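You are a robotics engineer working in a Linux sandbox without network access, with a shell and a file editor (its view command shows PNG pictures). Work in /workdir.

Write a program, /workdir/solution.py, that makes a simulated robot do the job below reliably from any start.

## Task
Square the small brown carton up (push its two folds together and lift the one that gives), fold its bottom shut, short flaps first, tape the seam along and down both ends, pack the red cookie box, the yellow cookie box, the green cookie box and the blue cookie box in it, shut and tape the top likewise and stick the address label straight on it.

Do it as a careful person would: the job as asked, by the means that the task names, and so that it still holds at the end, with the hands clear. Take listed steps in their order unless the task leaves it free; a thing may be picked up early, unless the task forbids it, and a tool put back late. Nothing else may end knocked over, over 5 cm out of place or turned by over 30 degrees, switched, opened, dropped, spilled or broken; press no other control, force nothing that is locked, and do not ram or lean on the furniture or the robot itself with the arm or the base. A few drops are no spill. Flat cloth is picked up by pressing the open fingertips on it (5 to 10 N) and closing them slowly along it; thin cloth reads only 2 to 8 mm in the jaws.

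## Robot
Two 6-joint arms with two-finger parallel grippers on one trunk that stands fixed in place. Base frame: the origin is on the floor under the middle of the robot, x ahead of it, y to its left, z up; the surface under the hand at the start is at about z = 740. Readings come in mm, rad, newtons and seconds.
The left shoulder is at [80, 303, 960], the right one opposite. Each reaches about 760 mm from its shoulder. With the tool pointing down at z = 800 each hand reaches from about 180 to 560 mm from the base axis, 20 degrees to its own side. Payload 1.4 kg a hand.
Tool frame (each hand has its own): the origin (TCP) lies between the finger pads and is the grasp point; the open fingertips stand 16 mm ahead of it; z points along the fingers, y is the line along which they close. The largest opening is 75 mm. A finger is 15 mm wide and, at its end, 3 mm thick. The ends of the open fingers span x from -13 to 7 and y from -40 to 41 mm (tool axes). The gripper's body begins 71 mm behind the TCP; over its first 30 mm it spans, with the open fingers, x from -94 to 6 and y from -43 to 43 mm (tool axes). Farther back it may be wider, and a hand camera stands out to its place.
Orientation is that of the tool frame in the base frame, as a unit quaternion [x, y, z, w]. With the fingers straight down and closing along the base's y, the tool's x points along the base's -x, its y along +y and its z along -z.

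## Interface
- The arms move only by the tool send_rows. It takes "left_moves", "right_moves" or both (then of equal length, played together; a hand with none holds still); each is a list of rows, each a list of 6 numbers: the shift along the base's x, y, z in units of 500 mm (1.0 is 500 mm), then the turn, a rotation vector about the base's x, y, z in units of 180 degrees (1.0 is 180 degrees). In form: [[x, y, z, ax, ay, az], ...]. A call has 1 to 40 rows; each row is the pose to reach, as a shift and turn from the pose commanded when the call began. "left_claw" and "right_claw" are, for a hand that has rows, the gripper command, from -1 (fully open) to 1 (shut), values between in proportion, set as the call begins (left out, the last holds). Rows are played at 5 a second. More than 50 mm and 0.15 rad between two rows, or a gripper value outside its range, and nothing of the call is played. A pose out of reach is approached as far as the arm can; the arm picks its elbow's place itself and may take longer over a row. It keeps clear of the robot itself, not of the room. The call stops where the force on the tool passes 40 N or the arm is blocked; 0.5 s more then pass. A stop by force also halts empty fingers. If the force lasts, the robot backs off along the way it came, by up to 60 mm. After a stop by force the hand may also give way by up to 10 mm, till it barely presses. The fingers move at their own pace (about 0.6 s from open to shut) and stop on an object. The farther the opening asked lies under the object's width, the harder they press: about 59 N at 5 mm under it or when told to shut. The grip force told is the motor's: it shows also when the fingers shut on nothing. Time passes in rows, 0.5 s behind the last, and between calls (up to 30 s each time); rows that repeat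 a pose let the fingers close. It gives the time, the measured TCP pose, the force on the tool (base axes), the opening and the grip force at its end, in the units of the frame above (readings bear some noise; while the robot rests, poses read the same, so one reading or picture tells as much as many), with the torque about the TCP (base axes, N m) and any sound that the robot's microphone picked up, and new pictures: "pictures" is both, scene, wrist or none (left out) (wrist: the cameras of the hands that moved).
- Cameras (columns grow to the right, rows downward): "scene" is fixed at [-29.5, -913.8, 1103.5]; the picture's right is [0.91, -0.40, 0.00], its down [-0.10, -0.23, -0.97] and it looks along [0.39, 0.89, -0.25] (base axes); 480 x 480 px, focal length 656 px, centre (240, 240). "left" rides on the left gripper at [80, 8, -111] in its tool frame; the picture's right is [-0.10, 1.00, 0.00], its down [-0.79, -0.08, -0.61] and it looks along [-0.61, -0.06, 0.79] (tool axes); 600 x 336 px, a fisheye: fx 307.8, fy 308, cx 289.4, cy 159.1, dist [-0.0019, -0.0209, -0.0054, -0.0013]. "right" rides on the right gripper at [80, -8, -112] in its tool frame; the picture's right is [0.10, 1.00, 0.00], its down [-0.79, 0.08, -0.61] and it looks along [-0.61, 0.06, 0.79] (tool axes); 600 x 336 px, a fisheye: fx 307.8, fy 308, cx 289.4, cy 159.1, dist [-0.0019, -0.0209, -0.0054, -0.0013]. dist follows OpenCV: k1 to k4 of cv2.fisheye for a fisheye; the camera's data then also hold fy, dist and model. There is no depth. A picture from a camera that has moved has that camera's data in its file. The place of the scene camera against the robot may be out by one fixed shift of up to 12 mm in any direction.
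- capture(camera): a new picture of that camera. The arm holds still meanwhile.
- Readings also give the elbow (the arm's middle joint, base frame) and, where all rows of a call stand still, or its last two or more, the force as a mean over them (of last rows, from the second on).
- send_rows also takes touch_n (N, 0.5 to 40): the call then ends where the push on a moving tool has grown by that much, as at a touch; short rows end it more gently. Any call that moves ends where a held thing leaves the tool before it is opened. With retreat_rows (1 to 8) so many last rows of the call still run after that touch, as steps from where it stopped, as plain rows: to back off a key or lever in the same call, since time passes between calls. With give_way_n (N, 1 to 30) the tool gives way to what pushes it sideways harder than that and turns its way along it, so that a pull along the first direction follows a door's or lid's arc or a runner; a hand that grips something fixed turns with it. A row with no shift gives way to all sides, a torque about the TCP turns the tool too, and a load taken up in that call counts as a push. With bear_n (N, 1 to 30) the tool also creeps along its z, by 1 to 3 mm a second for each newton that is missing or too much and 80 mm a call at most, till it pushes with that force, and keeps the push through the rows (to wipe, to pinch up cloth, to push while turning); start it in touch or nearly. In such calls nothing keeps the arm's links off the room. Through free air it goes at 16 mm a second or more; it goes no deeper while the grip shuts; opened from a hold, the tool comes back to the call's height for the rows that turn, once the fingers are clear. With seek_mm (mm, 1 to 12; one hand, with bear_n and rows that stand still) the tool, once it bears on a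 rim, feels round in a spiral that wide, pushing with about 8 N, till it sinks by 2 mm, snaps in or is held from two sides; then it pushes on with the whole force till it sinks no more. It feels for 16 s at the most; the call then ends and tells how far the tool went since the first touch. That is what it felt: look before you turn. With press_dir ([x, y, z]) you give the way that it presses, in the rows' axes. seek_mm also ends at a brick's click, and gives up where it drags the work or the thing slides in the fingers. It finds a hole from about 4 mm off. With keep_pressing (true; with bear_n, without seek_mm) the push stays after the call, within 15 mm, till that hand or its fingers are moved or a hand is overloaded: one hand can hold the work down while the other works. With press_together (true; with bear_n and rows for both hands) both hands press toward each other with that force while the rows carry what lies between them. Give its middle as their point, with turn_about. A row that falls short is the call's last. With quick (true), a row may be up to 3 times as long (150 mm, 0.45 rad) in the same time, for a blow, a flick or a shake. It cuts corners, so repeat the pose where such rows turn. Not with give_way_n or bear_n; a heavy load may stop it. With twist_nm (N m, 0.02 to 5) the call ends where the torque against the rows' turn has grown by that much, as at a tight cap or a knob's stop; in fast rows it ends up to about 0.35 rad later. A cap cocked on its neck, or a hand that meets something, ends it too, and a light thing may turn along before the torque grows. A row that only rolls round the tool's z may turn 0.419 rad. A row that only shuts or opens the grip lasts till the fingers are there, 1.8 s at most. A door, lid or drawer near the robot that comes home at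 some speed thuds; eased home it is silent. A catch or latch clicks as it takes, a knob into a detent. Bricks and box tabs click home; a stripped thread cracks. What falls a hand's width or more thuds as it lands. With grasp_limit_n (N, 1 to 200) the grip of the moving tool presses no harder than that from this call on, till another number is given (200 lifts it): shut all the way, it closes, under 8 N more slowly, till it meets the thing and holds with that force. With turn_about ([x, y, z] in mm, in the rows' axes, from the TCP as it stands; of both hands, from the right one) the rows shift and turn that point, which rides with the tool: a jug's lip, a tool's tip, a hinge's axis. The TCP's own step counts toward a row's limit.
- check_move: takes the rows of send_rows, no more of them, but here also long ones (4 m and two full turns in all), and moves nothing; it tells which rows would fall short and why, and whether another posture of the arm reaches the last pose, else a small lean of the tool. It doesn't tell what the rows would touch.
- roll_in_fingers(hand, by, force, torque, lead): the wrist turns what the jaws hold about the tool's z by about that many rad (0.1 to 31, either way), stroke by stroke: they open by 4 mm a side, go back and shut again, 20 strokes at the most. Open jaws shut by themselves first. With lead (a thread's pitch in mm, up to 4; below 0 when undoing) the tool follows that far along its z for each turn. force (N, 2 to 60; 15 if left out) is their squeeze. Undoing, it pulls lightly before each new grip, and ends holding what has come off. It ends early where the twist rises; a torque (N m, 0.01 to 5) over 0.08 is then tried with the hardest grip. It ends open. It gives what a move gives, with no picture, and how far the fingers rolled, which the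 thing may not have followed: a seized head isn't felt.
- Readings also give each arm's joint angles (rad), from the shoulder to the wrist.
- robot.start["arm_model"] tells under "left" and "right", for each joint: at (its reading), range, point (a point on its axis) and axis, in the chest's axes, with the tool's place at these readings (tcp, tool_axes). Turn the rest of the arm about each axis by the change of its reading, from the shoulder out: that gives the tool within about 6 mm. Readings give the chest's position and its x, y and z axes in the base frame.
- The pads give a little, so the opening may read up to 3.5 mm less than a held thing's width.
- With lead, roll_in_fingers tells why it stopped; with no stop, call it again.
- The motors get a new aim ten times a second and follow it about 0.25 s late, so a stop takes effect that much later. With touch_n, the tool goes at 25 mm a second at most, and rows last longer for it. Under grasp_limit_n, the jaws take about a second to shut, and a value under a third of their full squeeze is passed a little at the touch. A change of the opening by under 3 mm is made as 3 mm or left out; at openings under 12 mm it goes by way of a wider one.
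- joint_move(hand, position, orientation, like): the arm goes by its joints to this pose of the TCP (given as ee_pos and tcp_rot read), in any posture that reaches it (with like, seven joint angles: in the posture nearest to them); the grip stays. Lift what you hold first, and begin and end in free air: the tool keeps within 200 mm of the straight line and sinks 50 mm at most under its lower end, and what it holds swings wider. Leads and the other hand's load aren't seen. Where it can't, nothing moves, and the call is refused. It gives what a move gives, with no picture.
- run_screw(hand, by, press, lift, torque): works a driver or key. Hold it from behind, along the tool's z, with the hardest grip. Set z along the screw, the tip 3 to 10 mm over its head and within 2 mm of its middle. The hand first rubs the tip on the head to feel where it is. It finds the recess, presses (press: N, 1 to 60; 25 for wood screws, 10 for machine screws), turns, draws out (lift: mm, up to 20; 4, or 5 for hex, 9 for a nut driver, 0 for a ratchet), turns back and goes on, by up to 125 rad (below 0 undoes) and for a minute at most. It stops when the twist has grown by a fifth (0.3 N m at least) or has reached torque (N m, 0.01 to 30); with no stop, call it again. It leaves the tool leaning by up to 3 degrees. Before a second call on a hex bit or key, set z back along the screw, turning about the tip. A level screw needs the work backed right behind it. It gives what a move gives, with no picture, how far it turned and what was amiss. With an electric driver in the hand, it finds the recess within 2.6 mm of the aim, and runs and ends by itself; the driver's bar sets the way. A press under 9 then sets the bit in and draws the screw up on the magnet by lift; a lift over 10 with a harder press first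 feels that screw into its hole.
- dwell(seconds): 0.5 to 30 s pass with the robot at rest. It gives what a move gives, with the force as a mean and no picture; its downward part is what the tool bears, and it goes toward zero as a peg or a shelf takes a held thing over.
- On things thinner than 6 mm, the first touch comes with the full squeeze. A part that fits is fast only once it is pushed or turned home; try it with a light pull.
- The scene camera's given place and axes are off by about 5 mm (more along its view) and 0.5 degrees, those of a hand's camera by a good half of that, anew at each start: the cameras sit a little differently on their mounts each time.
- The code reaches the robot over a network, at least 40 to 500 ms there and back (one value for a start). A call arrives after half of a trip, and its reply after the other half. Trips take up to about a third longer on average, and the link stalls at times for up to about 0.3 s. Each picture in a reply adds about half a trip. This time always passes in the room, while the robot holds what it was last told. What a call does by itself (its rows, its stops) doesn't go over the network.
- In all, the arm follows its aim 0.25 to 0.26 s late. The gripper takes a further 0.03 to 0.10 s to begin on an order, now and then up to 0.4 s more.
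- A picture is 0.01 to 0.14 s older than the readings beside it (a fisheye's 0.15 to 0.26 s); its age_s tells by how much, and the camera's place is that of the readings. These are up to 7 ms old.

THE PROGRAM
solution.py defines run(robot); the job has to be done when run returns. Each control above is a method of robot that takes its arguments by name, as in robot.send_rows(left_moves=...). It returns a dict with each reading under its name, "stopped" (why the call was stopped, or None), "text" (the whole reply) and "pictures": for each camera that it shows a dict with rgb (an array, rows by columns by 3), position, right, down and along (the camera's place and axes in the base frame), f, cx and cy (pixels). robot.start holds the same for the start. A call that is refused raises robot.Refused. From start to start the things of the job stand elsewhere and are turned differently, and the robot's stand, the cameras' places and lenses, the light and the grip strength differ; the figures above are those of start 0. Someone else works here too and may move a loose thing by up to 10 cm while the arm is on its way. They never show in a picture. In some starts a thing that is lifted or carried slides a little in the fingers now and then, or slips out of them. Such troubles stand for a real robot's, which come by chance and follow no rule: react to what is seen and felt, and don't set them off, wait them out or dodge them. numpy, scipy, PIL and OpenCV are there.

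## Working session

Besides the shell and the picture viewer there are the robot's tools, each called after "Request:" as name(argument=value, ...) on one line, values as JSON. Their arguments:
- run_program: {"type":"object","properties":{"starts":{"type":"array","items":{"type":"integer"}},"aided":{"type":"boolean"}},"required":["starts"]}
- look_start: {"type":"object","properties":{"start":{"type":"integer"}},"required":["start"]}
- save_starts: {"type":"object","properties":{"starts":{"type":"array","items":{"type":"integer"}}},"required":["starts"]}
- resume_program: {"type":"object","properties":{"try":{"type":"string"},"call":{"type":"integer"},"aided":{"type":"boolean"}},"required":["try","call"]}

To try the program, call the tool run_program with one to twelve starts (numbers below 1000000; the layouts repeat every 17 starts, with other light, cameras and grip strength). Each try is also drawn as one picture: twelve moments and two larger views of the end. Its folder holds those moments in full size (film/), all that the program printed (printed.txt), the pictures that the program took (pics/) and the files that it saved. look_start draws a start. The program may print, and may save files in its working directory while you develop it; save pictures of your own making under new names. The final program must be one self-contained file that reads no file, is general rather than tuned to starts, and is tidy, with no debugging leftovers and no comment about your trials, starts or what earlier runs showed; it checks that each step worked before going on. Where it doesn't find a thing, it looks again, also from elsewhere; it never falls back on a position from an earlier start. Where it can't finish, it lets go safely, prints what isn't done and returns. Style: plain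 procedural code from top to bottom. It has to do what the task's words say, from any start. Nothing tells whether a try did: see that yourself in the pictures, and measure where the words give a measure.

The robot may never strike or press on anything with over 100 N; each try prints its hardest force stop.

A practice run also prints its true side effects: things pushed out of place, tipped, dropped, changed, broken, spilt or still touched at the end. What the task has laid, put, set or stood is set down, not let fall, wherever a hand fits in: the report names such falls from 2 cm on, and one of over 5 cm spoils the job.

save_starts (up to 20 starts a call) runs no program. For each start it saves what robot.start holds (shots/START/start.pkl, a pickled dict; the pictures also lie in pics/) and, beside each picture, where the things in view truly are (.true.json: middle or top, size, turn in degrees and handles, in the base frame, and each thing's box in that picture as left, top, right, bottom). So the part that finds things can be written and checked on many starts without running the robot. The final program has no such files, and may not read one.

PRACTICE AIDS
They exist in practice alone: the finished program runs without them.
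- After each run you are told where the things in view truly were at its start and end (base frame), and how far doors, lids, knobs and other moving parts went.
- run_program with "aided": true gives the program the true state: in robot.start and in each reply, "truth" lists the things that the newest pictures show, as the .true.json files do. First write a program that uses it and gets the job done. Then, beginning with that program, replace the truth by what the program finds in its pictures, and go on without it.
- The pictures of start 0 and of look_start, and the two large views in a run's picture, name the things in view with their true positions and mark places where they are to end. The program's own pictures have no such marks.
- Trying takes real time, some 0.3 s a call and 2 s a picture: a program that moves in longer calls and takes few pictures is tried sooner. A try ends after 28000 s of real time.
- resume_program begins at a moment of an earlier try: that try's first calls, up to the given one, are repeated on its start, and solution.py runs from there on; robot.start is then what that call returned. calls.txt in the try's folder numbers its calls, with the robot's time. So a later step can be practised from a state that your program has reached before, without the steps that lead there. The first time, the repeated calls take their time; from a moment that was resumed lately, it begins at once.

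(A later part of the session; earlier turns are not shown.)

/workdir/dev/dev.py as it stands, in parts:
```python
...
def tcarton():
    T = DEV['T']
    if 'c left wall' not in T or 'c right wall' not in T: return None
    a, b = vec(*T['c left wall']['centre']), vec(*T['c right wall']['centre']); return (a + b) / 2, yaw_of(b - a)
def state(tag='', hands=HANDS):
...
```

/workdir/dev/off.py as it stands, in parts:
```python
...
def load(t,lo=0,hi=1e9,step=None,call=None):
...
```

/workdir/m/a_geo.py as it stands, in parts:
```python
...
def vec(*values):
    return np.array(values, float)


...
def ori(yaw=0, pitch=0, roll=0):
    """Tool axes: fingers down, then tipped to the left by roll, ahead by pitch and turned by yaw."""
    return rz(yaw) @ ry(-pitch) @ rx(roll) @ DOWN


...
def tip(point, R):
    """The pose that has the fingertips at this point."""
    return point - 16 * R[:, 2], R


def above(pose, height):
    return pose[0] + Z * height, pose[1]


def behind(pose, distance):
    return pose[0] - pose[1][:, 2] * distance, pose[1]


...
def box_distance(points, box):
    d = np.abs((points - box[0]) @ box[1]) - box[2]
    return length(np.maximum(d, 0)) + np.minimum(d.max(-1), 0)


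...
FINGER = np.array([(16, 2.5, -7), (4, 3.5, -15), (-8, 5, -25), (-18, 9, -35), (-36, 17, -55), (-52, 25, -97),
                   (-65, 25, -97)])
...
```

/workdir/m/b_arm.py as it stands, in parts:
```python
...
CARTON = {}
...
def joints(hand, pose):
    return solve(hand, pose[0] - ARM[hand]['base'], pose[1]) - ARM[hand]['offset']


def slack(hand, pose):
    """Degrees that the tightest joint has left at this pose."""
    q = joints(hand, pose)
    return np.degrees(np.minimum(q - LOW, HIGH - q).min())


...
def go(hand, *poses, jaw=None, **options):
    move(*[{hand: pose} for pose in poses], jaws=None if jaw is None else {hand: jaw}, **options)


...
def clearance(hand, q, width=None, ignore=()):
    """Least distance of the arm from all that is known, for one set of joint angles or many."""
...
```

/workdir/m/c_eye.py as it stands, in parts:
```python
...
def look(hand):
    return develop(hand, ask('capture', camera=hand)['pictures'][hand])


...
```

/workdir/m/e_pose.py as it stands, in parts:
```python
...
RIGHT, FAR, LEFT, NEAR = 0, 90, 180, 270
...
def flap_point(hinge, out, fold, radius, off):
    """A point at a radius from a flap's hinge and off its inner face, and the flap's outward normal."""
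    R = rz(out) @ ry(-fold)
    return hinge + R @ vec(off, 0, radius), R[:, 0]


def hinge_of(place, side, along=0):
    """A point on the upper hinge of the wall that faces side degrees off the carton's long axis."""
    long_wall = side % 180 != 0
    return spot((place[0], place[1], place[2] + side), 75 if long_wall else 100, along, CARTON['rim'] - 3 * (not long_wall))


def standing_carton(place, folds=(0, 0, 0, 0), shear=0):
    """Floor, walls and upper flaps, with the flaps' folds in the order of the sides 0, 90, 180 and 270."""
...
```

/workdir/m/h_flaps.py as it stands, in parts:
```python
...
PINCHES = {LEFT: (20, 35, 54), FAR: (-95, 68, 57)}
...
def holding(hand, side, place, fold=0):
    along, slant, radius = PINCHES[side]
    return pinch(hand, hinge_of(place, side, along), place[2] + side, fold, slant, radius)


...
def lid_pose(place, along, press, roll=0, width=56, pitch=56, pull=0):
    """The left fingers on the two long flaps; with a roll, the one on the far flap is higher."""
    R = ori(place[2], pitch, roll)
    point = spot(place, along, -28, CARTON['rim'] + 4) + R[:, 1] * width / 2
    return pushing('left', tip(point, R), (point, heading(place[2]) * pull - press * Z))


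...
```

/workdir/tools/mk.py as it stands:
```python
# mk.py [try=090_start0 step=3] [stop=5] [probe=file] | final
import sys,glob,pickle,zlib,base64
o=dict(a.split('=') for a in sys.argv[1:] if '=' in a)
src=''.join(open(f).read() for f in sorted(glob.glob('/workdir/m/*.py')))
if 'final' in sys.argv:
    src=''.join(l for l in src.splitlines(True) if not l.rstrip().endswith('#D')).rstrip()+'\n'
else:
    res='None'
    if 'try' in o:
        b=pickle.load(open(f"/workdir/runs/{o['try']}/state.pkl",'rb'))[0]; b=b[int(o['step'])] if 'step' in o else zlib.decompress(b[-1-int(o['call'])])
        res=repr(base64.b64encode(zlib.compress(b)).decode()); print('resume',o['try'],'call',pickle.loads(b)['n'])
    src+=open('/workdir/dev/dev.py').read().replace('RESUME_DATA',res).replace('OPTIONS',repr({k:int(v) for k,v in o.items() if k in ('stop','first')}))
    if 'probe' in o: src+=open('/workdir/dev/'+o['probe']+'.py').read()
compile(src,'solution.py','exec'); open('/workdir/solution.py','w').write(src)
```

Request:
run_program(starts=[1,3,4,5,6,7], aided=true)

```text
start 1: the program ran to its end; ended at 355 s after 188 calls; force stops 0; side effects: post carton back bottom is still touched; post carton front bottom is still touched; picture: runs/117_start1/film.png
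truly, at the start (base frame, mm): small brown carton middle [412.0, 87.0, 741.0], turned -90.0 degrees; red cookie box middle [355.0, 397.0, 759.0], turned 170.0 degrees; small brown carton inside top [368.0, 88.0, 818.0], turned -90.0 degrees; yellow cookie box middle [361.0, 302.0, 759.0], turned 106.0 degrees; green cookie box middle [568.0, 343.0, 759.0], turned 70.0 degrees; blue cookie box middle [588.0, 241.0, 759.0], turned -162.0 degrees; address label middle [493.0, -393.0, 815.0], turned -90.0 degrees; small brown carton back bottom flap middle [323.0, -62.0, 750.0], turned to 0.0 degrees (shut 90.0, open 0.0); small brown carton front bottom flap middle [324.0, 88.0, 741.0], turned to 0.0 degrees (shut 90.0, open 0.0); small brown carton back wall middle [411.0, -63.0, 750.0], turned to 178.0 degrees (shut 90.0, open 0.0); small brown carton left bottom flap middle [328.0, 113.0, 748.0], turned to 0.0 degrees (shut 90.0, open 0.0); small brown carton left wall middle [412.0, 112.0, 748.0], turned to 2.0 degrees (shut 90.0, open 0.0); small brown carton back top flap middle [499.0, -63.0, 750.0], turned to 0.0 degrees (shut 90.0, open 0.0); small brown carton front top flap middle [500.0, 87.0, 741.0], turned to 0.0 degrees (shut 90.0, open 0.0); small brown carton left top flap middle [497.0, 112.0, 748.0], turned to 0.0 degrees (shut 90.0, open 0.0); red tape gun middle [418.0, -269.0, 769.0], turned 10.0 degrees
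truly, at the end (base frame, mm): small brown carton middle [357.0, -25.0, 865.0], turned -96.0 degrees; red cookie box middle [355.0, 397.0, 759.0], turned 170.0 degrees; small brown carton inside top [434.0, -33.0, 908.0], turned -96.0 degrees; yellow cookie box middle [423.0, 477.0, 759.0], turned -83.0 degrees; green cookie box middle [568.0, 343.0, 759.0], turned 70.0 degrees; blue cookie box middle [516.0, 487.0, 759.0], turned -60.0 degrees; address label middle [493.0, -393.0, 815.0], turned -90.0 degrees; small brown carton right bottom flap middle [428.0, -98.0, 911.0], turned to 88.1 degrees (shut 90.0, open 0.0); small brown carton left bottom flap middle [440.0, 29.0, 911.0], turned to 88.3 degrees (shut 90.0, open 0.0); small brown carton front bottom flap middle [391.0, -29.0, 934.0], turned to 59.0 degrees (shut 90.0, open 0.0); small brown carton right wall middle [423.0, -136.0, 864.0], turned to 88.9 degrees (shut 90.0, open 0.0); small brown carton back bottom flap middle [480.0, -41.0, 935.0], turned to 54.5 degrees (shut 90.0, open 0.0); small brown carton left wall middle [444.0, 66.0, 864.0], turned to 88.9 degrees (shut 90.0, open 0.0); small brown carton back wall middle [509.0, -44.0, 862.0], turned to 91.1 degrees (shut 90.0, open 0.0); small brown carton right top flap middle [421.0, -135.0, 779.0], turned to 0.9 degrees (shut 90.0, open 0.0); small brown carton left top flap middle [442.0, 68.0, 779.0], turned to -1.5 degrees (shut 90.0, open 0.0)
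truly, parts that move: small brown carton back bottom flap turns from 90 (shut) to 0 (open) degrees: 0 at the start, -8 to 59.3 on the way, 54.5 at the end; small brown carton front bottom flap turns from 90 (shut) to 0 (open) degrees: 0 at the start, -0.5 to 59 on the way, 59 at the end; small brown carton back wall turns from 90 (shut) to 0 (open) degrees: 178 at the start, 45 to 178 on the way, 91.1 at the end; small brown carton left bottom flap turns from 90 (shut) to 0 (open) degrees: 0 at the start, -0.3 to 152.2 on the way, 88.3 at the end; small brown carton left wall turns from 90 (shut) to 0 (open) degrees: 2 at the start, 2 to 135 on the way, 88.9 at the end; small brown carton back top flap turns from 90 (shut) to 0 (open) degrees: 0 at the start, -0.5 to 2.8 on the way, 2.8 at the end; small brown carton front top flap turns from 90 (shut) to 0 (open) degrees: 0 at the start, 0 to 1.2 on the way, 1.1 at the end; small brown carton left top flap turns from 90 (shut) to 0 (open) degrees: 0 at the start, -1.5 to 0 on the way, -1.5 at the end
FAIL 4 # 188 a flap did not fold

start 3: the program ran to its end; ended at 409 s after 210 calls; force stops 0; side effects: post carton back bottom is still touched; post carton front bottom is still touched; picture: runs/117_start3/film.png
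truly, at the start (base frame, mm): small brown carton middle [326.0, 75.0, 741.0], turned -86.0 degrees; red cookie box middle [322.0, 368.0, 759.0], turned -81.0 degrees; small brown carton inside top [281.0, 72.0, 818.0], turned -86.0 degrees; yellow cookie box middle [338.0, 258.0, 759.0], turned -169.0 degrees; green cookie box middle [434.0, 375.0, 759.0], turned -44.0 degrees; blue cookie box middle [499.0, 221.0, 759.0], turned -153.0 degrees; address label middle [442.0, -398.0, 815.0], turned -86.0 degrees; small brown carton back bottom flap middle [248.0, -80.0, 750.0], turned to 0.0 degrees (shut 90.0, open 0.0); small brown carton back wall middle [336.0, -75.0, 750.0], turned to 178.0 degrees (shut 90.0, open 0.0); small brown carton front bottom flap middle [238.0, 69.0, 741.0], turned to 0.0 degrees (shut 90.0, open 0.0); small brown carton left bottom flap middle [240.0, 95.0, 748.0], turned to 0.0 degrees (shut 90.0, open 0.0); small brown carton left wall middle [324.0, 100.0, 748.0], turned to 2.0 degrees (shut 90.0, open 0.0); small brown carton right bottom flap middle [253.0, -105.0, 744.0], turned to -0.0 degrees (shut 90.0, open 0.0); small brown carton right wall middle [337.0, -100.0, 744.0], turned to 2.0 degrees (shut 90.0, open 0.0); small brown carton back top flap middle [423.0, -69.0, 750.0], turned to 0.0 degrees (shut 90.0, open 0.0); small brown carton front top flap middle [414.0, 81.0, 741.0], turned to 0.0 degrees (shut 90.0, open 0.0)
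truly, at the end (base frame, mm): small brown carton middle [356.0, -26.0, 865.0], turned -95.0 degrees; red cookie box middle [499.0, 402.0, 759.0], turned -131.0 degrees; small brown carton inside top [433.0, -34.0, 908.0], turned -95.0 degrees; yellow cookie box middle [313.0, 440.0, 759.0], turned -107.0 degrees; green cookie box middle [410.0, 430.0, 759.0], turned 80.0 degrees; blue cookie box middle [473.0, 527.0, 759.0], turned 158.0 degrees; address label middle [442.0, -398.0, 815.0], turned -86.0 degrees; small brown carton right bottom flap middle [428.0, -98.0, 911.0], turned to 88.1 degrees (shut 90.0, open 0.0); small brown carton left bottom flap middle [439.0, 28.0, 911.0], turned to 88.3 degrees (shut 90.0, open 0.0); small brown carton front bottom flap middle [390.0, -30.0, 934.0], turned to 59.5 degrees (shut 90.0, open 0.0); small brown carton right wall middle [423.0, -136.0, 864.0], turned to 89.0 degrees (shut 90.0, open 0.0); small brown carton back bottom flap middle [479.0, -41.0, 934.0], turned to 54.9 degrees (shut 90.0, open 0.0); small brown carton left wall middle [442.0, 66.0, 864.0], turned to 89.0 degrees (shut 90.0, open 0.0); small brown carton back wall middle [508.0, -43.0, 862.0], turned to 91.0 degrees (shut 90.0, open 0.0); small brown carton right top flap middle [421.0, -135.0, 779.0], turned to 0.7 degrees (shut 90.0, open 0.0); small brown carton left top flap middle [440.0, 67.0, 779.0], turned to -1.0 degrees (shut 90.0, open 0.0)
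truly, parts that move: small brown carton back bottom flap turns from 90 (shut) to 0 (open) degrees: 0 at the start, -7.6 to 59.1 on the way, 54.9 at the end; small brown carton back wall turns from 90 (shut) to 0 (open) degrees: 178 at the start, 45 to 178 on the way, 91 at the end; small brown carton front bottom flap turns from 90 (shut) to 0 (open) degrees: 0 at the start, -0.4 to 59.8 on the way, 59.5 at the end; small brown carton left bottom flap turns from 90 (shut) to 0 (open) degrees: 0 at the start, -0.6 to 151.9 on the way, 88.3 at the end; small brown carton left wall turns from 90 (shut) to 0 (open) degrees: 2 at the start, 2 to 135 on the way, 89 at the end; small brown carton right bottom flap turns from 90 (shut) to 0 (open) degrees: -0 at the start, -0 to 151.4 on the way, 88.1 at the end; small brown carton right wall turns from 90 (shut) to 0 (open) degrees: 2 at the start, 2 to 135 on the way, 89 at the end; small brown carton back top flap turns from 90 (shut) to 0 (open) degrees: 0 at the start, -0.3 to 17.5 on the way, 17.5 at the end
FAIL 4 # 210 a flap did not fold

start 4: the program ran to its end; ended at 453 s after 220 calls; force stops 0; side effects: post carton back bottom is still touched; post carton front bottom is still touched; picture: runs/117_start4/film.png
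truly, at the start (base frame, mm): small brown carton middle [456.0, 30.0, 741.0], turned -101.0 degrees; red cookie box middle [437.0, 376.0, 759.0], turned -102.0 degrees; small brown carton inside top [412.0, 39.0, 818.0], turned -101.0 degrees; yellow cookie box middle [543.0, 223.0, 759.0], turned 1.0 degrees; green cookie box middle [688.0, 219.0, 759.0], turned 95.0 degrees; blue cookie box middle [632.0, -95.0, 759.0], turned -161.0 degrees; address label middle [447.0, -472.0, 815.0], turned -91.0 degrees; small brown carton left bottom flap middle [378.0, 71.0, 748.0], turned to 0.0 degrees (shut 90.0, open 0.0); label feeder middle [473.0, -472.0, 777.0], turned -91.0 degrees; small brown carton front bottom flap middle [370.0, 47.0, 741.0], turned to 0.0 degrees (shut 90.0, open 0.0); small brown carton left wall middle [461.0, 55.0, 748.0], turned to 2.0 degrees (shut 90.0, open 0.0); red tape gun middle [425.0, -311.0, 769.0], turned 6.0 degrees; small brown carton left top flap middle [544.0, 38.0, 748.0], turned to 0.0 degrees (shut 90.0, open 0.0); small brown carton front top flap middle [542.0, 13.0, 741.0], turned to 0.0 degrees (shut 90.0, open 0.0); small brown carton back bottom flap middle [340.0, -100.0, 750.0], turned to 0.0 degrees (shut 90.0, open 0.0); small brown carton right bottom flap middle [339.0, -125.0, 744.0], turned to -0.0 degrees (shut 90.0, open 0.0)
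truly, at the end (base frame, mm): small brown carton middle [361.0, -18.0, 864.0], turned -98.0 degrees; red cookie box middle [437.0, 376.0, 759.0], turned -102.0 degrees; small brown carton inside top [438.0, -29.0, 908.0], turned -98.0 degrees; yellow cookie box middle [370.0, 471.0, 759.0], turned 97.0 degrees; green cookie box middle [688.0, 219.0, 759.0], turned 95.0 degrees; blue cookie box middle [486.0, 489.0, 759.0], turned 162.0 degrees; address label middle [447.0, -472.0, 815.0], turned -91.0 degrees; small brown carton left bottom flap middle [445.0, 32.0, 910.0], turned to 89.1 degrees (shut 90.0, open 0.0); small brown carton right bottom flap middle [429.0, -95.0, 911.0], turned to 88.7 degrees (shut 90.0, open 0.0); small brown carton front bottom flap middle [398.0, -24.0, 926.0], turned to 70.9 degrees (shut 90.0, open 0.0); small brown carton right wall middle [423.0, -132.0, 863.0], turned to 88.2 degrees (shut 90.0, open 0.0); small brown carton back bottom flap middle [482.0, -40.0, 934.0], turned to 55.7 degrees (shut 90.0, open 0.0); small brown carton left wall middle [451.0, 69.0, 863.0], turned to 88.2 degrees (shut 90.0, open 0.0); small brown carton back wall middle [512.0, -45.0, 862.0], turned to 91.8 degrees (shut 90.0, open 0.0); small brown carton right top flap middle [422.0, -132.0, 779.0], turned to -0.0 degrees (shut 90.0, open 0.0); small brown carton left top flap middle [451.0, 69.0, 779.0], turned to 0.6 degrees (shut 90.0, open 0.0)
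truly, parts that move: small brown carton left bottom flap turns from 90 (shut) to 0 (open) degrees: 0 at the start, 0 to 152.9 on the way, 89.1 at the end; small brown carton front bottom flap turns from 90 (shut) to 0 (open) degrees: 0 at the start, -2 to 71.1 on the way, 70.9 at the end; small brown carton left wall turns from 90 (shut) to 0 (open) degrees: 2 at the start, 2 to 135 on the way, 88.2 at the end; small brown carton left top flap turns from 90 (shut) to 0 (open) degrees: 0 at the start, 0 to 0.6 on the way, 0.6 at the end; small brown carton front top flap turns from 90 (shut) to 0 (open) degrees: 0 at the start, 0 to 1.4 on the way, 1.1 at the end; small brown carton back bottom flap turns from 90 (shut) to 0 (open) degrees: 0 at the start, -8.3 to 58.7 on the way, 55.7 at the end; small brown carton right bottom flap turns from 90 (shut) to 0 (open) degrees: -0 at the start, -0 to 151.3 on the way, 88.7 at the end; small brown carton right wall turns from 90 (shut) to 0 (open) degrees: 2 at the start, 2 to 92.4 on the way, 88.2 at the end
FAIL 4 # 220 a flap did not fold

start 5: the program ran to its end; ended at 337 s after 184 calls; force stops 0; side effects: post carton back bottom is still touched; post carton front bottom is still touched; picture: runs/117_start5/film.png
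truly, at the start (base frame, mm): small brown carton middle [377.0, 119.0, 741.0], turned -64.0 degrees; red cookie box middle [331.0, 358.0, 759.0], turned 132.0 degrees; small brown carton inside top [337.0, 100.0, 818.0], turned -64.0 degrees; yellow cookie box middle [512.0, 396.0, 759.0], turned -14.0 degrees; green cookie box middle [354.0, 485.0, 759.0], turned 62.0 degrees; blue cookie box middle [575.0, 224.0, 759.0], turned 159.0 degrees; address label middle [606.0, -375.0, 815.0], turned -100.0 degrees; small brown carton back bottom flap middle [362.0, -54.0, 750.0], turned to 0.0 degrees (shut 90.0, open 0.0); small brown carton front bottom flap middle [297.0, 81.0, 741.0], turned to 0.0 degrees (shut 90.0, open 0.0); small brown carton left bottom flap middle [290.0, 105.0, 748.0], turned to 0.0 degrees (shut 90.0, open 0.0); small brown carton back wall middle [442.0, -16.0, 750.0], turned to 178.0 degrees (shut 90.0, open 0.0); small brown carton left wall middle [366.0, 141.0, 748.0], turned to 2.0 degrees (shut 90.0, open 0.0); small brown carton back top flap middle [521.0, 22.0, 750.0], turned to 0.0 degrees (shut 90.0, open 0.0); red tape gun middle [371.0, -275.0, 769.0], turned 11.0 degrees; small brown carton front top flap middle [456.0, 157.0, 741.0], turned to 0.0 degrees (shut 90.0, open 0.0); small brown carton left top flap middle [442.0, 178.0, 748.0], turned to 0.0 degrees (shut 90.0, open 0.0)
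truly, at the end (base frame, mm): small brown carton middle [354.0, -21.0, 866.0], turned -96.0 degrees; red cookie box middle [331.0, 358.0, 759.0], turned 132.0 degrees; small brown carton inside top [431.0, -29.0, 908.0], turned -96.0 degrees; yellow cookie box middle [512.0, 396.0, 759.0], turned -14.0 degrees; green cookie box middle [354.0, 485.0, 759.0], turned 62.0 degrees; blue cookie box middle [459.0, 500.0, 759.0], turned 160.0 degrees; address label middle [606.0, -375.0, 815.0], turned -100.0 degrees; small brown carton left bottom flap middle [437.0, 33.0, 911.0], turned to 88.4 degrees (shut 90.0, open 0.0); small brown carton right bottom flap middle [425.0, -94.0, 911.0], turned to 88.2 degrees (shut 90.0, open 0.0); small brown carton front bottom flap middle [388.0, -25.0, 935.0], turned to 58.2 degrees (shut 90.0, open 0.0); small brown carton right wall middle [419.0, -132.0, 864.0], turned to 88.7 degrees (shut 90.0, open 0.0); small brown carton back bottom flap middle [477.0, -37.0, 935.0], turned to 54.4 degrees (shut 90.0, open 0.0); small brown carton left wall middle [440.0, 70.0, 864.0], turned to 88.7 degrees (shut 90.0, open 0.0); small brown carton back wall middle [506.0, -40.0, 862.0], turned to 91.3 degrees (shut 90.0, open 0.0); small brown carton right top flap middle [417.0, -131.0, 779.0], turned to 0.5 degrees (shut 90.0, open 0.0); small brown carton left top flap middle [438.0, 71.0, 779.0], turned to -0.7 degrees (shut 90.0, open 0.0)
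truly, parts that move: small brown carton back bottom flap turns from 90 (shut) to 0 (open) degrees: 0 at the start, -8.5 to 58.4 on the way, 54.4 at the end; small brown carton front bottom flap turns from 90 (shut) to 0 (open) degrees: 0 at the start, -1.3 to 59.2 on the way, 58.2 at the end; small brown carton left bottom flap turns from 90 (shut) to 0 (open) degrees: 0 at the start, -0.2 to 152.2 on the way, 88.4 at the end; small brown carton back wall turns from 90 (shut) to 0 (open) degrees: 178 at the start, 45 to 178 on the way, 91.3 at the end; small brown carton left wall turns from 90 (shut) to 0 (open) degrees: 2 at the start, 2 to 135 on the way, 88.7 at the end; small brown carton back top flap turns from 90 (shut) to 0 (open) degrees: 0 at the start, 0 to 3.2 on the way, 3.2 at the end; small brown carton front top flap turns from 90 (shut) to 0 (open) degrees: 0 at the start, 0 to 1.9 on the way, 1.9 at the end; small brown carton left top flap turns from 90 (shut) to 0 (open) degrees: 0 at the start, -0.7 to 0 on the way, -0.7 at the end
FAIL 4 # 184 a flap did not fold

start 6: the program ran to its end; ended at 409 s after 209 calls; force stops 0; side effects: post carton back bottom is still touched; post carton front bottom is still touched; picture: runs/117_start6/film.png
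truly, at the start (base frame, mm): small brown carton middle [434.0, 146.0, 741.0], turned -87.0 degrees; red cookie box middle [251.0, 297.0, 759.0], turned -131.0 degrees; small brown carton inside top [389.0, 144.0, 818.0], turned -87.0 degrees; yellow cookie box middle [368.0, 337.0, 759.0], turned -101.0 degrees; green cookie box middle [305.0, 485.0, 759.0], turned 66.0 degrees; blue cookie box middle [510.0, 350.0, 759.0], turned -75.0 degrees; address label middle [523.0, -371.0, 815.0], turned -87.0 degrees; small brown carton back bottom flap middle [353.0, -8.0, 750.0], turned to 0.0 degrees (shut 90.0, open 0.0); small brown carton front bottom flap middle [346.0, 141.0, 741.0], turned to 0.0 degrees (shut 90.0, open 0.0); small brown carton back wall middle [441.0, -4.0, 750.0], turned to 178.0 degrees (shut 90.0, open 0.0); small brown carton left bottom flap middle [348.0, 167.0, 748.0], turned to 0.0 degrees (shut 90.0, open 0.0); small brown carton left wall middle [432.0, 171.0, 748.0], turned to 2.0 degrees (shut 90.0, open 0.0); small brown carton back top flap middle [529.0, 0.0, 750.0], turned to 0.0 degrees (shut 90.0, open 0.0); red tape gun middle [401.0, -223.0, 769.0], turned 18.0 degrees; small brown carton front top flap middle [521.0, 150.0, 741.0], turned to 0.0 degrees (shut 90.0, open 0.0); small brown carton left top flap middle [517.0, 175.0, 748.0], turned to 0.0 degrees (shut 90.0, open 0.0)
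truly, at the end (base frame, mm): small brown carton middle [363.0, -17.0, 864.0], turned -96.0 degrees; red cookie box middle [251.0, 297.0, 759.0], turned -131.0 degrees; small brown carton inside top [439.0, -25.0, 908.0], turned -96.0 degrees; yellow cookie box middle [522.0, 490.0, 759.0], turned 112.0 degrees; green cookie box middle [305.0, 485.0, 759.0], turned 66.0 degrees; blue cookie box middle [421.0, 440.0, 759.0], turned -165.0 degrees; address label middle [523.0, -371.0, 815.0], turned -87.0 degrees; small brown carton left bottom flap middle [445.0, 36.0, 910.0], turned to 89.0 degrees (shut 90.0, open 0.0); small brown carton right bottom flap middle [433.0, -90.0, 911.0], turned to 88.3 degrees (shut 90.0, open 0.0); small brown carton front bottom flap middle [400.0, -21.0, 925.0], turned to 72.8 degrees (shut 90.0, open 0.0); small brown carton right wall middle [428.0, -128.0, 863.0], turned to 88.6 degrees (shut 90.0, open 0.0); small brown carton back bottom flap middle [484.0, -34.0, 934.0], turned to 56.0 degrees (shut 90.0, open 0.0); small brown carton left wall middle [450.0, 74.0, 863.0], turned to 88.6 degrees (shut 90.0, open 0.0); small brown carton back wall middle [515.0, -37.0, 862.0], turned to 91.4 degrees (shut 90.0, open 0.0); small brown carton right top flap middle [426.0, -128.0, 779.0], turned to -0.0 degrees (shut 90.0, open 0.0); small brown carton left top flap middle [449.0, 74.0, 778.0], turned to -0.0 degrees (shut 90.0, open 0.0)
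truly, parts that move: small brown carton back bottom flap turns from 90 (shut) to 0 (open) degrees: 0 at the start, -7.1 to 58.7 on the way, 56 at the end; small brown carton front bottom flap turns from 90 (shut) to 0 (open) degrees: 0 at the start, -1.6 to 73.3 on the way, 72.8 at the end; small brown carton back wall turns from 90 (shut) to 0 (open) degrees: 178 at the start, 45 to 178 on the way, 91.4 at the end; small brown carton left bottom flap turns from 90 (shut) to 0 (open) degrees: 0 at the start, -0.5 to 151.9 on the way, 89 at the end; small brown carton left wall turns from 90 (shut) to 0 (open) degrees: 2 at the start, 2 to 135 on the way, 88.6 at the end; small brown carton back top flap turns from 90 (shut) to 0 (open) degrees: 0 at the start, 0 to 3.1 on the way, 3 at the end; small brown carton front top flap turns from 90 (shut) to 0 (open) degrees: 0 at the start, 0 to 1.4 on the way, 1.2 at the end; small brown carton left top flap turns from 90 (shut) to 0 (open) degrees: 0 at the start, 0 to 0 on the way, -0 at the end
FAIL 4 # 209 a flap did not fold

start 7: the program ran to its end; ended at 536 s after 253 calls; force stops 0; side effects: none; picture: runs/117_start7/film.png
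truly, at the start (base frame, mm): small brown carton middle [285.0, 96.0, 741.0], turned -95.0 degrees; red cookie box middle [230.0, 405.0, 759.0], turned -48.0 degrees; small brown carton inside top [241.0, 100.0, 818.0], turned -95.0 degrees; yellow cookie box middle [247.0, 292.0, 759.0], turned -172.0 degrees; green cookie box middle [467.0, 402.0, 759.0], turned 163.0 degrees; blue cookie box middle [483.0, 228.0, 759.0], turned 123.0 degrees; address label middle [501.0, -419.0, 815.0], turned -78.0 degrees; small brown carton back wall middle [272.0, -54.0, 750.0], turned to 178.0 degrees (shut 90.0, open 0.0); small brown carton left wall middle [287.0, 121.0, 748.0], turned to 2.0 degrees (shut 90.0, open 0.0); small brown carton back bottom flap middle [184.0, -46.0, 750.0], turned to 0.0 degrees (shut 90.0, open 0.0); small brown carton front bottom flap middle [197.0, 103.0, 741.0], turned to 0.0 degrees (shut 90.0, open 0.0); small brown carton left bottom flap middle [203.0, 128.0, 748.0], turned to 0.0 degrees (shut 90.0, open 0.0); small brown carton back top flap middle [359.0, -61.0, 750.0], turned to 0.0 degrees (shut 90.0, open 0.0); small brown carton front top flap middle [373.0, 88.0, 741.0], turned to 0.0 degrees (shut 90.0, open 0.0); small brown carton left top flap middle [371.0, 113.0, 748.0], turned to 0.0 degrees (shut 90.0, open 0.0); red tape gun middle [357.0, -254.0, 769.0], turned 12.0 degrees
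truly, at the end (base frame, mm): small brown carton middle [248.0, 83.0, 843.0], turned -15.0 degrees; red cookie box middle [230.0, 405.0, 759.0], turned -48.0 degrees; small brown carton inside top [334.0, 107.0, 842.0], turned -15.0 degrees; yellow cookie box middle [367.0, 452.0, 759.0], turned -132.0 degrees; green cookie box middle [467.0, 402.0, 759.0], turned 163.0 degrees; blue cookie box middle [474.0, 519.0, 759.0], turned 162.0 degrees; address label middle [501.0, -419.0, 815.0], turned -78.0 degrees; small brown carton back bottom flap middle [385.0, 122.0, 843.0], turned to 53.2 degrees (shut 90.0, open 0.0); small brown carton right bottom flap middle [336.0, 110.0, 907.0], turned to 87.7 degrees (shut 90.0, open 0.0); small brown carton back wall middle [396.0, 44.0, 843.0], turned to 90.7 degrees (shut 90.0, open 0.0); small brown carton back top flap middle [373.0, -41.0, 843.0], turned to 1.7 degrees (shut 90.0, open 0.0); small brown carton right wall middle [324.0, 63.0, 945.0], turned to 89.3 degrees (shut 90.0, open 0.0); small brown carton front bottom flap middle [296.0, 146.0, 843.0], turned to 52.3 degrees (shut 90.0, open 0.0); small brown carton right top flap middle [302.0, -18.0, 945.0], turned to 0.3 degrees (shut 90.0, open 0.0); small brown carton left bottom flap middle [333.0, 110.0, 779.0], turned to 87.7 degrees (shut 90.0, open 0.0); small brown carton left wall middle [321.0, 64.0, 741.0], turned to 89.3 degrees (shut 90.0, open 0.0)
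truly, parts that move: small brown carton back wall turns from 90 (shut) to 0 (open) degrees: 178 at the start, 45 to 178 on the way, 90.7 at the end; small brown carton left wall turns from 90 (shut) to 0 (open) degrees: 2 at the start, 2 to 135 on the way, 89.3 at the end; small brown carton back bottom flap turns from 90 (shut) to 0 (open) degrees: 0 at the start, -9.8 to 91.9 on the way, 53.2 at the end; small brown carton front bottom flap turns from 90 (shut) to 0 (open) degrees: 0 at the start, 0 to 90.3 on the way, 52.3 at the end; small brown carton left bottom flap turns from 90 (shut) to 0 (open) degrees: 0 at the start, -1.1 to 152.5 on the way, 87.7 at the end; small brown carton back top flap turns from 90 (shut) to 0 (open) degrees: 0 at the start, -0.1 to 13.4 on the way, 1.7 at the end; small brown carton front top flap turns from 90 (shut) to 0 (open) degrees: 0 at the start, -0.9 to 1.7 on the way, -0.9 at the end; small brown carton left top flap turns from 90 (shut) to 0 (open) degrees: 0 at the start, 0 to 2.4 on the way, 1.2 at the end
FAIL 8 # 253 the carton slid from between the hands
```

```bash
cd /workdir; for s in 1 3 4 5 6 7; do echo "-- $s"; N=900 tools/s 117_start$s; done
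```

```text
-- 1
#0 =0; #64 =1; #95 =2; #116 =3; #119 ! stopped in row 5 (right hand): the held thing left the tool; the commanded pose is now the measured one; #124 =4; #188 FAIL a flap did not fold ['fold_shut', 'fold_flap'];

-- 3
#0 =0; #64 =1; #117 =2; #138 =3; #141 ! stopped in row 6 (right hand): the held thing left the tool; the commanded pose is now the measured one; #146 =4; #210 FAIL a flap did not fold ['fold_shut', 'fold_flap'];

-- 4
#0 =0; #64 =1; #88 weak blue [326.3 170. 50. ] 0.21; #88 weak blue [326.3 170. 50. ] 0.21; #96 ! stopped in row 3 (left hand): the held thing left the tool; the commanded pose is now the measured one; #127 =2; #148 =3; #151 ! stopped in row 6 (right hand): the held thing left the tool; the commanded pose is now the measured one; #156 =4; #220 FAIL a flap did not fold ['fold_shut', 'fold_flap'];

-- 5
#0 =0; #21 lag left [16.2 -2.3 -1.3]; #23 lag left [7.6 -7.5 -7.7]; #64 =1; #91 =2; #112 =3; #115 ! stopped in row 7 (right hand): the held thing left the tool; the commanded pose is now the measured one; #120 =4; #184 FAIL a flap did not fold ['fold_shut', 'fold_flap'];

-- 6
#0 =0; #64 =1; #116 =2; #137 =3; #144 =4; #209 FAIL a flap did not fold ['fold_shut', 'fold_flap'];

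-- 7
#0 =0; #64 =1; #95 =2; #116 =3; #119 ! stopped in row 5 (right hand): the held thing left the tool; the commanded pose is now the measured one; #124 =4; #188 =5; #204 =6; #230 =7; #234 =8; #236 weak carton [369. -171.2 -42.2] 0.04; #238 weak carton [569. -11.2 -90.2] -0.02; #240 weak carton [565. -15.2 -86.2] 0.01; #249 low slack left -0.44 [-48. 59. 95. 88. 25. -53.]; #251 !  heard: thud; #253 FAIL the carton slid from between the hands ['turn_over'];
```

```bash
cd /workdir && W=150 tools/l 117_start1 168 180; echo; W=150 tools/l 117_start7 174 189 | grep -v "^#[0-9]*  *r [0-9]"; W=150 tools/l 117_start7 215 253 | grep -v heard
```

```text
#169 pressed l d[-5 2 -1] F[1 0 5] w75 r d[-1 1 -4] F[-3 1 1] w2 mid [408 -20 865] y-88 t90 th88 Lb94 Rb95
#170 25 l d[-4 1 -1] F[0 0 5] w75 r d[0 0 -3] F[3 -1 3] w2 mid [408 -22 865] y-89 t90 th87 Bb25 Lb94 Rb95
#171 58 l d[-4 0 -1] F[0 0 4] w75 r d[0 0 -4] F[1 0 3] w2 mid [408 -22 865] y-88 t90 th87 Bb58 Lb94 Rb94
#175 r 47.4 [402.3 -16.7 -86.7]
#175 (0, 19, 290) l d[6 3 -1] F[-7 2 -2] w75 r d[-6 3 -6] F[5 0 2] w2 mid [403 -20 866] y-88 t90 th88 Bb59 Fb12 Lb87 Rb89
#176 r 43.6 [411.9 -19.7 -88.8]
#176 (39, 18, 215) l d[-9 2 -3] F[-5 2 3] w75 r d[0 -2 -5] F[3 1 0] w2 mid [412 -24 865] y-90 t90 th88 Bb50 Bt3 Fb13 Lb87 Rb89
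#177 r 44.4 [411.5 -19.1 -88.6]
#177 (38, 30, 299) l d[-10 2 -6] F[-6 1 2] w75 r d[0 -1 -5] F[6 1 2] w2 mid [412 -24 865] y-90 t90 th88 Bb50 Bt3 Fb25 Lb87 Rb88
#178 r 46.0 [411.8 -19.6 -88.8]
#178 (50, 45, 330) l d[-9 2 -5] F[-5 1 4] w75 r d[0 -2 -5] F[2 1 1] w2 mid [413 -24 865] y-90 t90 th88 Bb44 Fb40 Lb88 Rb88
#179 r 43.8 [414.1 -20.1 -88.9]
#179 (65, 54, 349) l d[-10 1 1] F[-7 1 10] w75 r d[2 -2 -5] F[3 2 0] w2 mid [414 -24 865] y-90 t90 th89 Bb44 Fb52 Lb88 Rb88
#180 r 40.5 [418.3 -21. -89.6]
#180 (74, 58, 392) l d[-10 0 6] F[-7 0 14] w74 r d[6 -3 -5] F[6 1 2] w2 mid [419 -26 865] y-91 t90 th89 Bb46 Fb54 Lb88 Rb88

#175 (0, 20, 290) l d[7 2 0] F[-6 2 -1] w75 r d[-7 3 -4] F[5 0 2] w2 mid [409 -16 866] y-88 t90 th88 Bb59 Fb13 Lb87 Rb89
#176 (40, 20, 211) l d[-8 -1 0] F[-6 2 2] w75 r d[0 -1 -4] F[4 0 0] w2 mid [418 -18 865] y-90 t90 th88 Bb48 Bt3 Fb14 Lb87 Rb89
#177 (40, 35, 291) l d[-7 0 -5] F[-6 1 2] w75 r d[0 -1 -3] F[4 1 0] w2 mid [418 -20 865] y-90 t90 th88 Bb48 Bt3 Fb29 Lb87 Rb88
#178 (55, 54, 309) l d[-6 -1 -6] F[-4 -1 5] w75 r d[0 -1 -4] F[2 0 1] w2 mid [418 -20 865] y-90 t90 th88 Bb43 Fb50 Lb88 Rb88
#179 (74, 58, 312) l d[-6 -3 8] F[-6 2 11] w75 r d[4 -4 -5] F[4 2 0] w2 mid [422 -22 865] y-91 t90 th89 Bb45 Fb55 Lb88 Rb88
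#180 (78, 77, 374) l d[-6 -2 -2] F[-4 0 6] w75 r d[3 -4 -5] F[3 1 1] w2 mid [422 -22 865] y-91 t90 th88 Bb48 Fb74 Lb89 Rb88
#181 (90, 91, 377) l d[-5 -2 -2] F[-1 0 8] w75 r d[3 -4 -4] F[1 1 3] w2 mid [420 -22 865] y-91 t90 th88 Bb56 Fb90 Lb90 Rb90
#183 right off l d[-5 -2 -2] F[-1 0 9] w75 r d[0 0 -1] F[0 2 -2] w14 mid [420 -22 865] y-91 t90 th88 Bb56 Fb90 Lb90 Rb90
#184 12 l d[-2 -4 -3] F[-1 -1 9] w70 r d[0 -1 -1] F[0 0 -1] w14 mid [422 -22 865] y-90 t90 th87 Bb70 Fb90 Lb90 Rb90
#185 5 l d[-2 0 -4] F[-1 0 13] w62 r d[0 -1 -1] F[1 0 -1] w14 mid [418 -22 865] y-90 t90 th87 Bb84 Fb90 Lb90 Rb90
#186 0 l d[-2 2 -3] F[1 0 14] w56 r d[0 -1 -1] F[1 1 -2] w14 mid [420 -22 865] y-90 t90 th87 Bb90 Fb90 Lb90 Rb90
#188 carton [421. -19.2 -90.2 -0.7] 0.88 miss [1.5 2.3 0.1]
#188 == 5 taking the tape gun t 365 cpu 30
#216 (-10, 11.5, 50, 0, 6) rol [-130 4 -16] e51 ln3 y-6 g [-3 0 -1] F [-1 -2 -5] c [418 115] -86 Bb53 Fb53 Lb87 Rb87
#217 (40, 11.5, 45, 0, 6) rol [-131 1 -18] e47 ln2 y-8 g [-3 1 -2] F [0 -2 -4] c [408 158] -83 Bb53 Fb53 Lb87 Rb87
#218 (88, 11.5, 40, 0, 6) rol [-132 -6 -20] e43 ln2 y-12 g [-2 -1 -3] F [-1 -3 -4] c [393 201] -79 Bb53 Fb53 Lb87 Rb87
#219 (118, -16, 37, 0, 0) rol [-119 -22 -8] e39 ln-1 y-11 g [-2 -2 -2] F [0 -4 -3] c [386 209] -80 Bb53 Fb53 Lb87 Rb87
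#219 plans [(17, 0), (15, 0), (14, 2), (13, -4), (13, 0)]
#220 (118, -16, 30, 0, 0) rol [-125 -26 -10] e31 ln-1 y-10 g [-1 -2 -3] F [0 -3 -2] c [378 216] -82 Bb55 Fb53 Lb87 Rb87
#222 ? every row is in reach
#224 (114.5, -16, 30, -4, 0) rol [-150 -14 -13] e26 ln0 y-14 g [-4 -2 0] F [0 1 -2] c [378 216] -81 Bb61 Fb53
#225 (114.5, -35, 29, -4, 0) rol [-150 -19 -28] e26 ln-0 y-14 g [-3 -2 -1] F [-2 -4 -1] c [378 216] -81 Bb72 Fb58
#226 (114.5, -54, 28, -4, 0) rol [-151 -22 -31] e25 ln-1 y-14 g [-3 -1 -1] F [-1 -2 0] c [378 216] -81 Bb74 Fb63
#227 (130, -54, 42, 0, 0) rol [-134 -29 -49] e43 ln-1 y-14 g [-2 0 -3] F [-1 -4 -2] c [370 232] -77 Bb75 Fb53
#230 (-130, 55, 60, 0, 0) rol [-379 15 47] e62 ln-1 y-12 g [-5 0 1] F [1 1 -4] c [364 232] -79 Bb53 Fb53
#230 == 7 laying the tape gun aside t 474 cpu 35
#234 gun down [337.7 -381.3 50.9] [335. -385. 769.] y51.0 t0
#234 == 8 turning the carton over t 487 cpu 35
#236 weak carton [369. -171.2 -42.2] 0.04
#238 weak carton [569. -11.2 -90.2] -0.02
#240 weak carton [565. -15.2 -86.2] 0.01
#248 carton [362.1 237.3 -78.2 -1.6] 0.93 miss [-2.4 5.3 0.8]
#249 low slack left -0.44 [-48. 59. 95. 88. 25. -53.]
#251 low slack left 0.84 [-47. 58. 97. 87. 24. -52.]
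#252 squeezed l d[-1 -12 6] F[0 0 -1] w0 r d[-15 15 8] F[0 0 0] w0 t91 th89 Bb53 Fb52 Lb88 Rb88
#253 lifted l d[-7 -12 1] F[-1 0 0] w0 r d[-8 14 1] F[0 0 -1] w0 mid [322 64 843] y-18 t91 th89 Bb53 Fb52 Lb88 Rb88
#253 FAIL the carton slid from between the hands ['turn_over']
```

```bash
cd /workdir && W=150 tools/l 117_start7 198 215; cat > /tmp/a.py <<'E'
exec(open('/workdir/dev/off.py').read())
load('113_start0',0,0,call=357)
def pts(P,w=3,sides=(1,-1)):
    F=np.array([[np.interp(z,FINGER[::-1,0],FINGER[::-1,k]) for k in range(3)] for z in np.arange(-70,16.1,2)])
    L=[(x,s*(w/2+y),z) for z,t,b in F for x in np.linspace(b,7,12) for y in (0,t/2,t) for s in sides]
    return P[0]+np.array(L)@P[1].T
for sl in (68,72,75,78):
  o=[]
  for fold in (58,53,48):
    CARTON['rim']=103; place=vec(415,-15,-86)
    PINCHES[FAR]=(-95,sl,57); P=holding('right',FAR,place,fold); Q=pts(P)
    o.append(round(min(box_distance(Q,standing_carton(place,(90,fold,90,f))[8]).min() for f in range(0,91,3))))
  for CARTON['rim'],place in ((103,vec(415,-15,-86)),(175,vec(412,-18,-90)),(175,vec(409,-16,-87))):
    P=holding('right',FAR,place); P58=holding('right',FAR,place,56)
    o.append([round(slack('right',p)) for p in (above(behind(P,25),35),behind(P,30),P,P58,above(behind(P58,55),5))])
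  print(sl,*o)
for roll in (25,30,35,40):
  o=[]
  for far in (58,53,48,43):
    m=[];sl=[]
    for f in range(20,91,5):
        point,_=flap_point(hinge_of(place,NEAR,-45),place[2]+NEAR,f,46,3); R=ori(place[2],24,roll); P=tip(point+37.5*R[:,1],R)
        m.append(box_distance(pts(P,75,(1,)),standing_carton(place,(90,far,90,f))[3]).min()); sl.append(min(slack('left',P),clearance('left',joints('left',P),75,('carton','arm'))))
    o.append((round(min(m)),20+5*int(np.argmin(m))))
  print(roll,*o,round(min(sl)))
E
tools/o
```

```text
#199 gun [355.5 -278.1 68.4] 0.86 miss [-3.5 1.9 1.4]
#201 gun [359.4 -276.9 67.3] 0.85 miss [0.4 3.1 0.3]
#204 lifted rol [-148 -45 -92] e-180 ln90 y-68 g [-4 -2 -1] F [0 1 -5] c [420 -22] -90
#204 == 6 taping the bottom t 398 cpu 31
#207 (-145, -52, 78, 0, 0) rol [-145 -4 -48] e78 ln-1 y-0 g [-4 1 0] F [0 -1 -4] c [420 -22] -90
#208 (-130, -52, 78, 0, 0) rol [-132 -1 -52] e78 ln-1 y-0 g [-5 0 -1] F [-2 -2 -4] c [420 -22] -90
#209 (-114.5, -52, 78, 4.5, 0) rol [-114 10 -47] e80 ln-2 y-2 g [-5 2 -1] F [-1 -4 -4] c [425 -6] -86
#210 !  heard: rip
#210 (-114.5, -52, 78, 5.5, 0) rol [-114 11 -45] e82 ln-2 y-2 g [-4 1 -1] F [-1 -5 -4] c [426 2] -85
#211 (-114.5, -12, 63, 5.5, 0) rol [-115 14 -16] e68 ln-2 y-2 g [-4 2 -1] F [-1 -4 -4] c [426 2] -85
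#212 (-90, 11, 56, 0, 0) rol [-114 19 5] e56 ln-0 y-5 g [-4 2 -1] F [0 -1 -4] c [426 2] -85
#213 (-55, 11.5, 56, 0, 6) rol [-116 34 -16] e50 ln4 y-10 g [-3 2 -2] F [0 -6 -5] c [426 2] -85
68 0 4 11 [10, 15, 20, 23, 15] [8, 14, 20, 27, 19] [-2, 4, 18, 24, 16]
72 2 6 13 [9, 13, 15, 18, 11] [9, 15, 16, 22, 14] [-2, 3, 16, 19, 11]
75 3 8 15 [7, 10, 12, 14, 6] [10, 12, 13, 18, 10] [-3, 2, 13, 15, 8]
78 5 10 17 [3, 6, 9, 10, -7] [9, 9, 10, 14, 6] [-6, -1, 9, 11, -2]
25 (3, 90) (-1, 90) (-1, 90) (-1, 90) 48
30 (5, 90) (1, 90) (-1, 90) (-1, 90) 47
35 (8, 90) (3, 90) (-1, 90) (-1, 85) 45
40 (10, 90) (4, 90) (-1, 90) (-1, 85) 44
```

```bash
cd /workdir; sed -i '/^for sl in/,/print(sl/d;/^for roll/,$d' /tmp/a.py; cat >> /tmp/a.py <<'E'
place=vec(415,-15,-86)
for roll in (25,35):
  for far in (53,48,43):
    m=[]
    for f in range(30,91,10):
        point,_=flap_point(hinge_of(place,NEAR,-45),place[2]+NEAR,f,44,3); R=ori(place[2],24,roll); P=tip(point+37.5*R[:,1],R)
        m.append(round(box_distance(pts(P,75,(1,)),standing_carton(place,(90,far,90,f))[4]).min()))
    print(roll,far,m)
E
tools/o; cat > dev/p.py <<'E'
def probe():
    for pitch,roll in ((56,0),(56,5),(47,0),(40,0),(32,0),(24,0)):
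        look('right'); c0=tcarton()[0]; P=vec(*c0[:2],tcarton()[1])
        go('left',lid_pose(P,-50,10,roll,56,pitch),step=6,turn=4,hold=2); look('right'); c0=tcarton()[0]
        go('left',lid_pose(P,-60,10,roll,56,pitch,-7),step=2,hold=4); look('right'); state((pitch,roll,tcarton()[0]-c0),['left'])
        go('left',lid_pose(P,-45,10,roll,56,pitch,5),step=2,hold=4); look('right'); state((pitch,roll,tcarton()[0]-c0),['left'])
E
python3 tools/mk.py try=117_start7 step=5 stop=5 probe=p
```

```text
25 53 [19, 14, 12, 10, 7, 3, -1]
25 48 [16, 10, 6, 4, 2, -1, -1]
25 43 [15, 8, 0, -1, -1, -1, -1]
35 53 [31, 25, 20, 15, 11, 7, 2]
35 48 [28, 22, 15, 9, 5, 1, -1]
35 43 [27, 20, 13, 5, -1, -1, -1]
resume 117_start7 call 188
```

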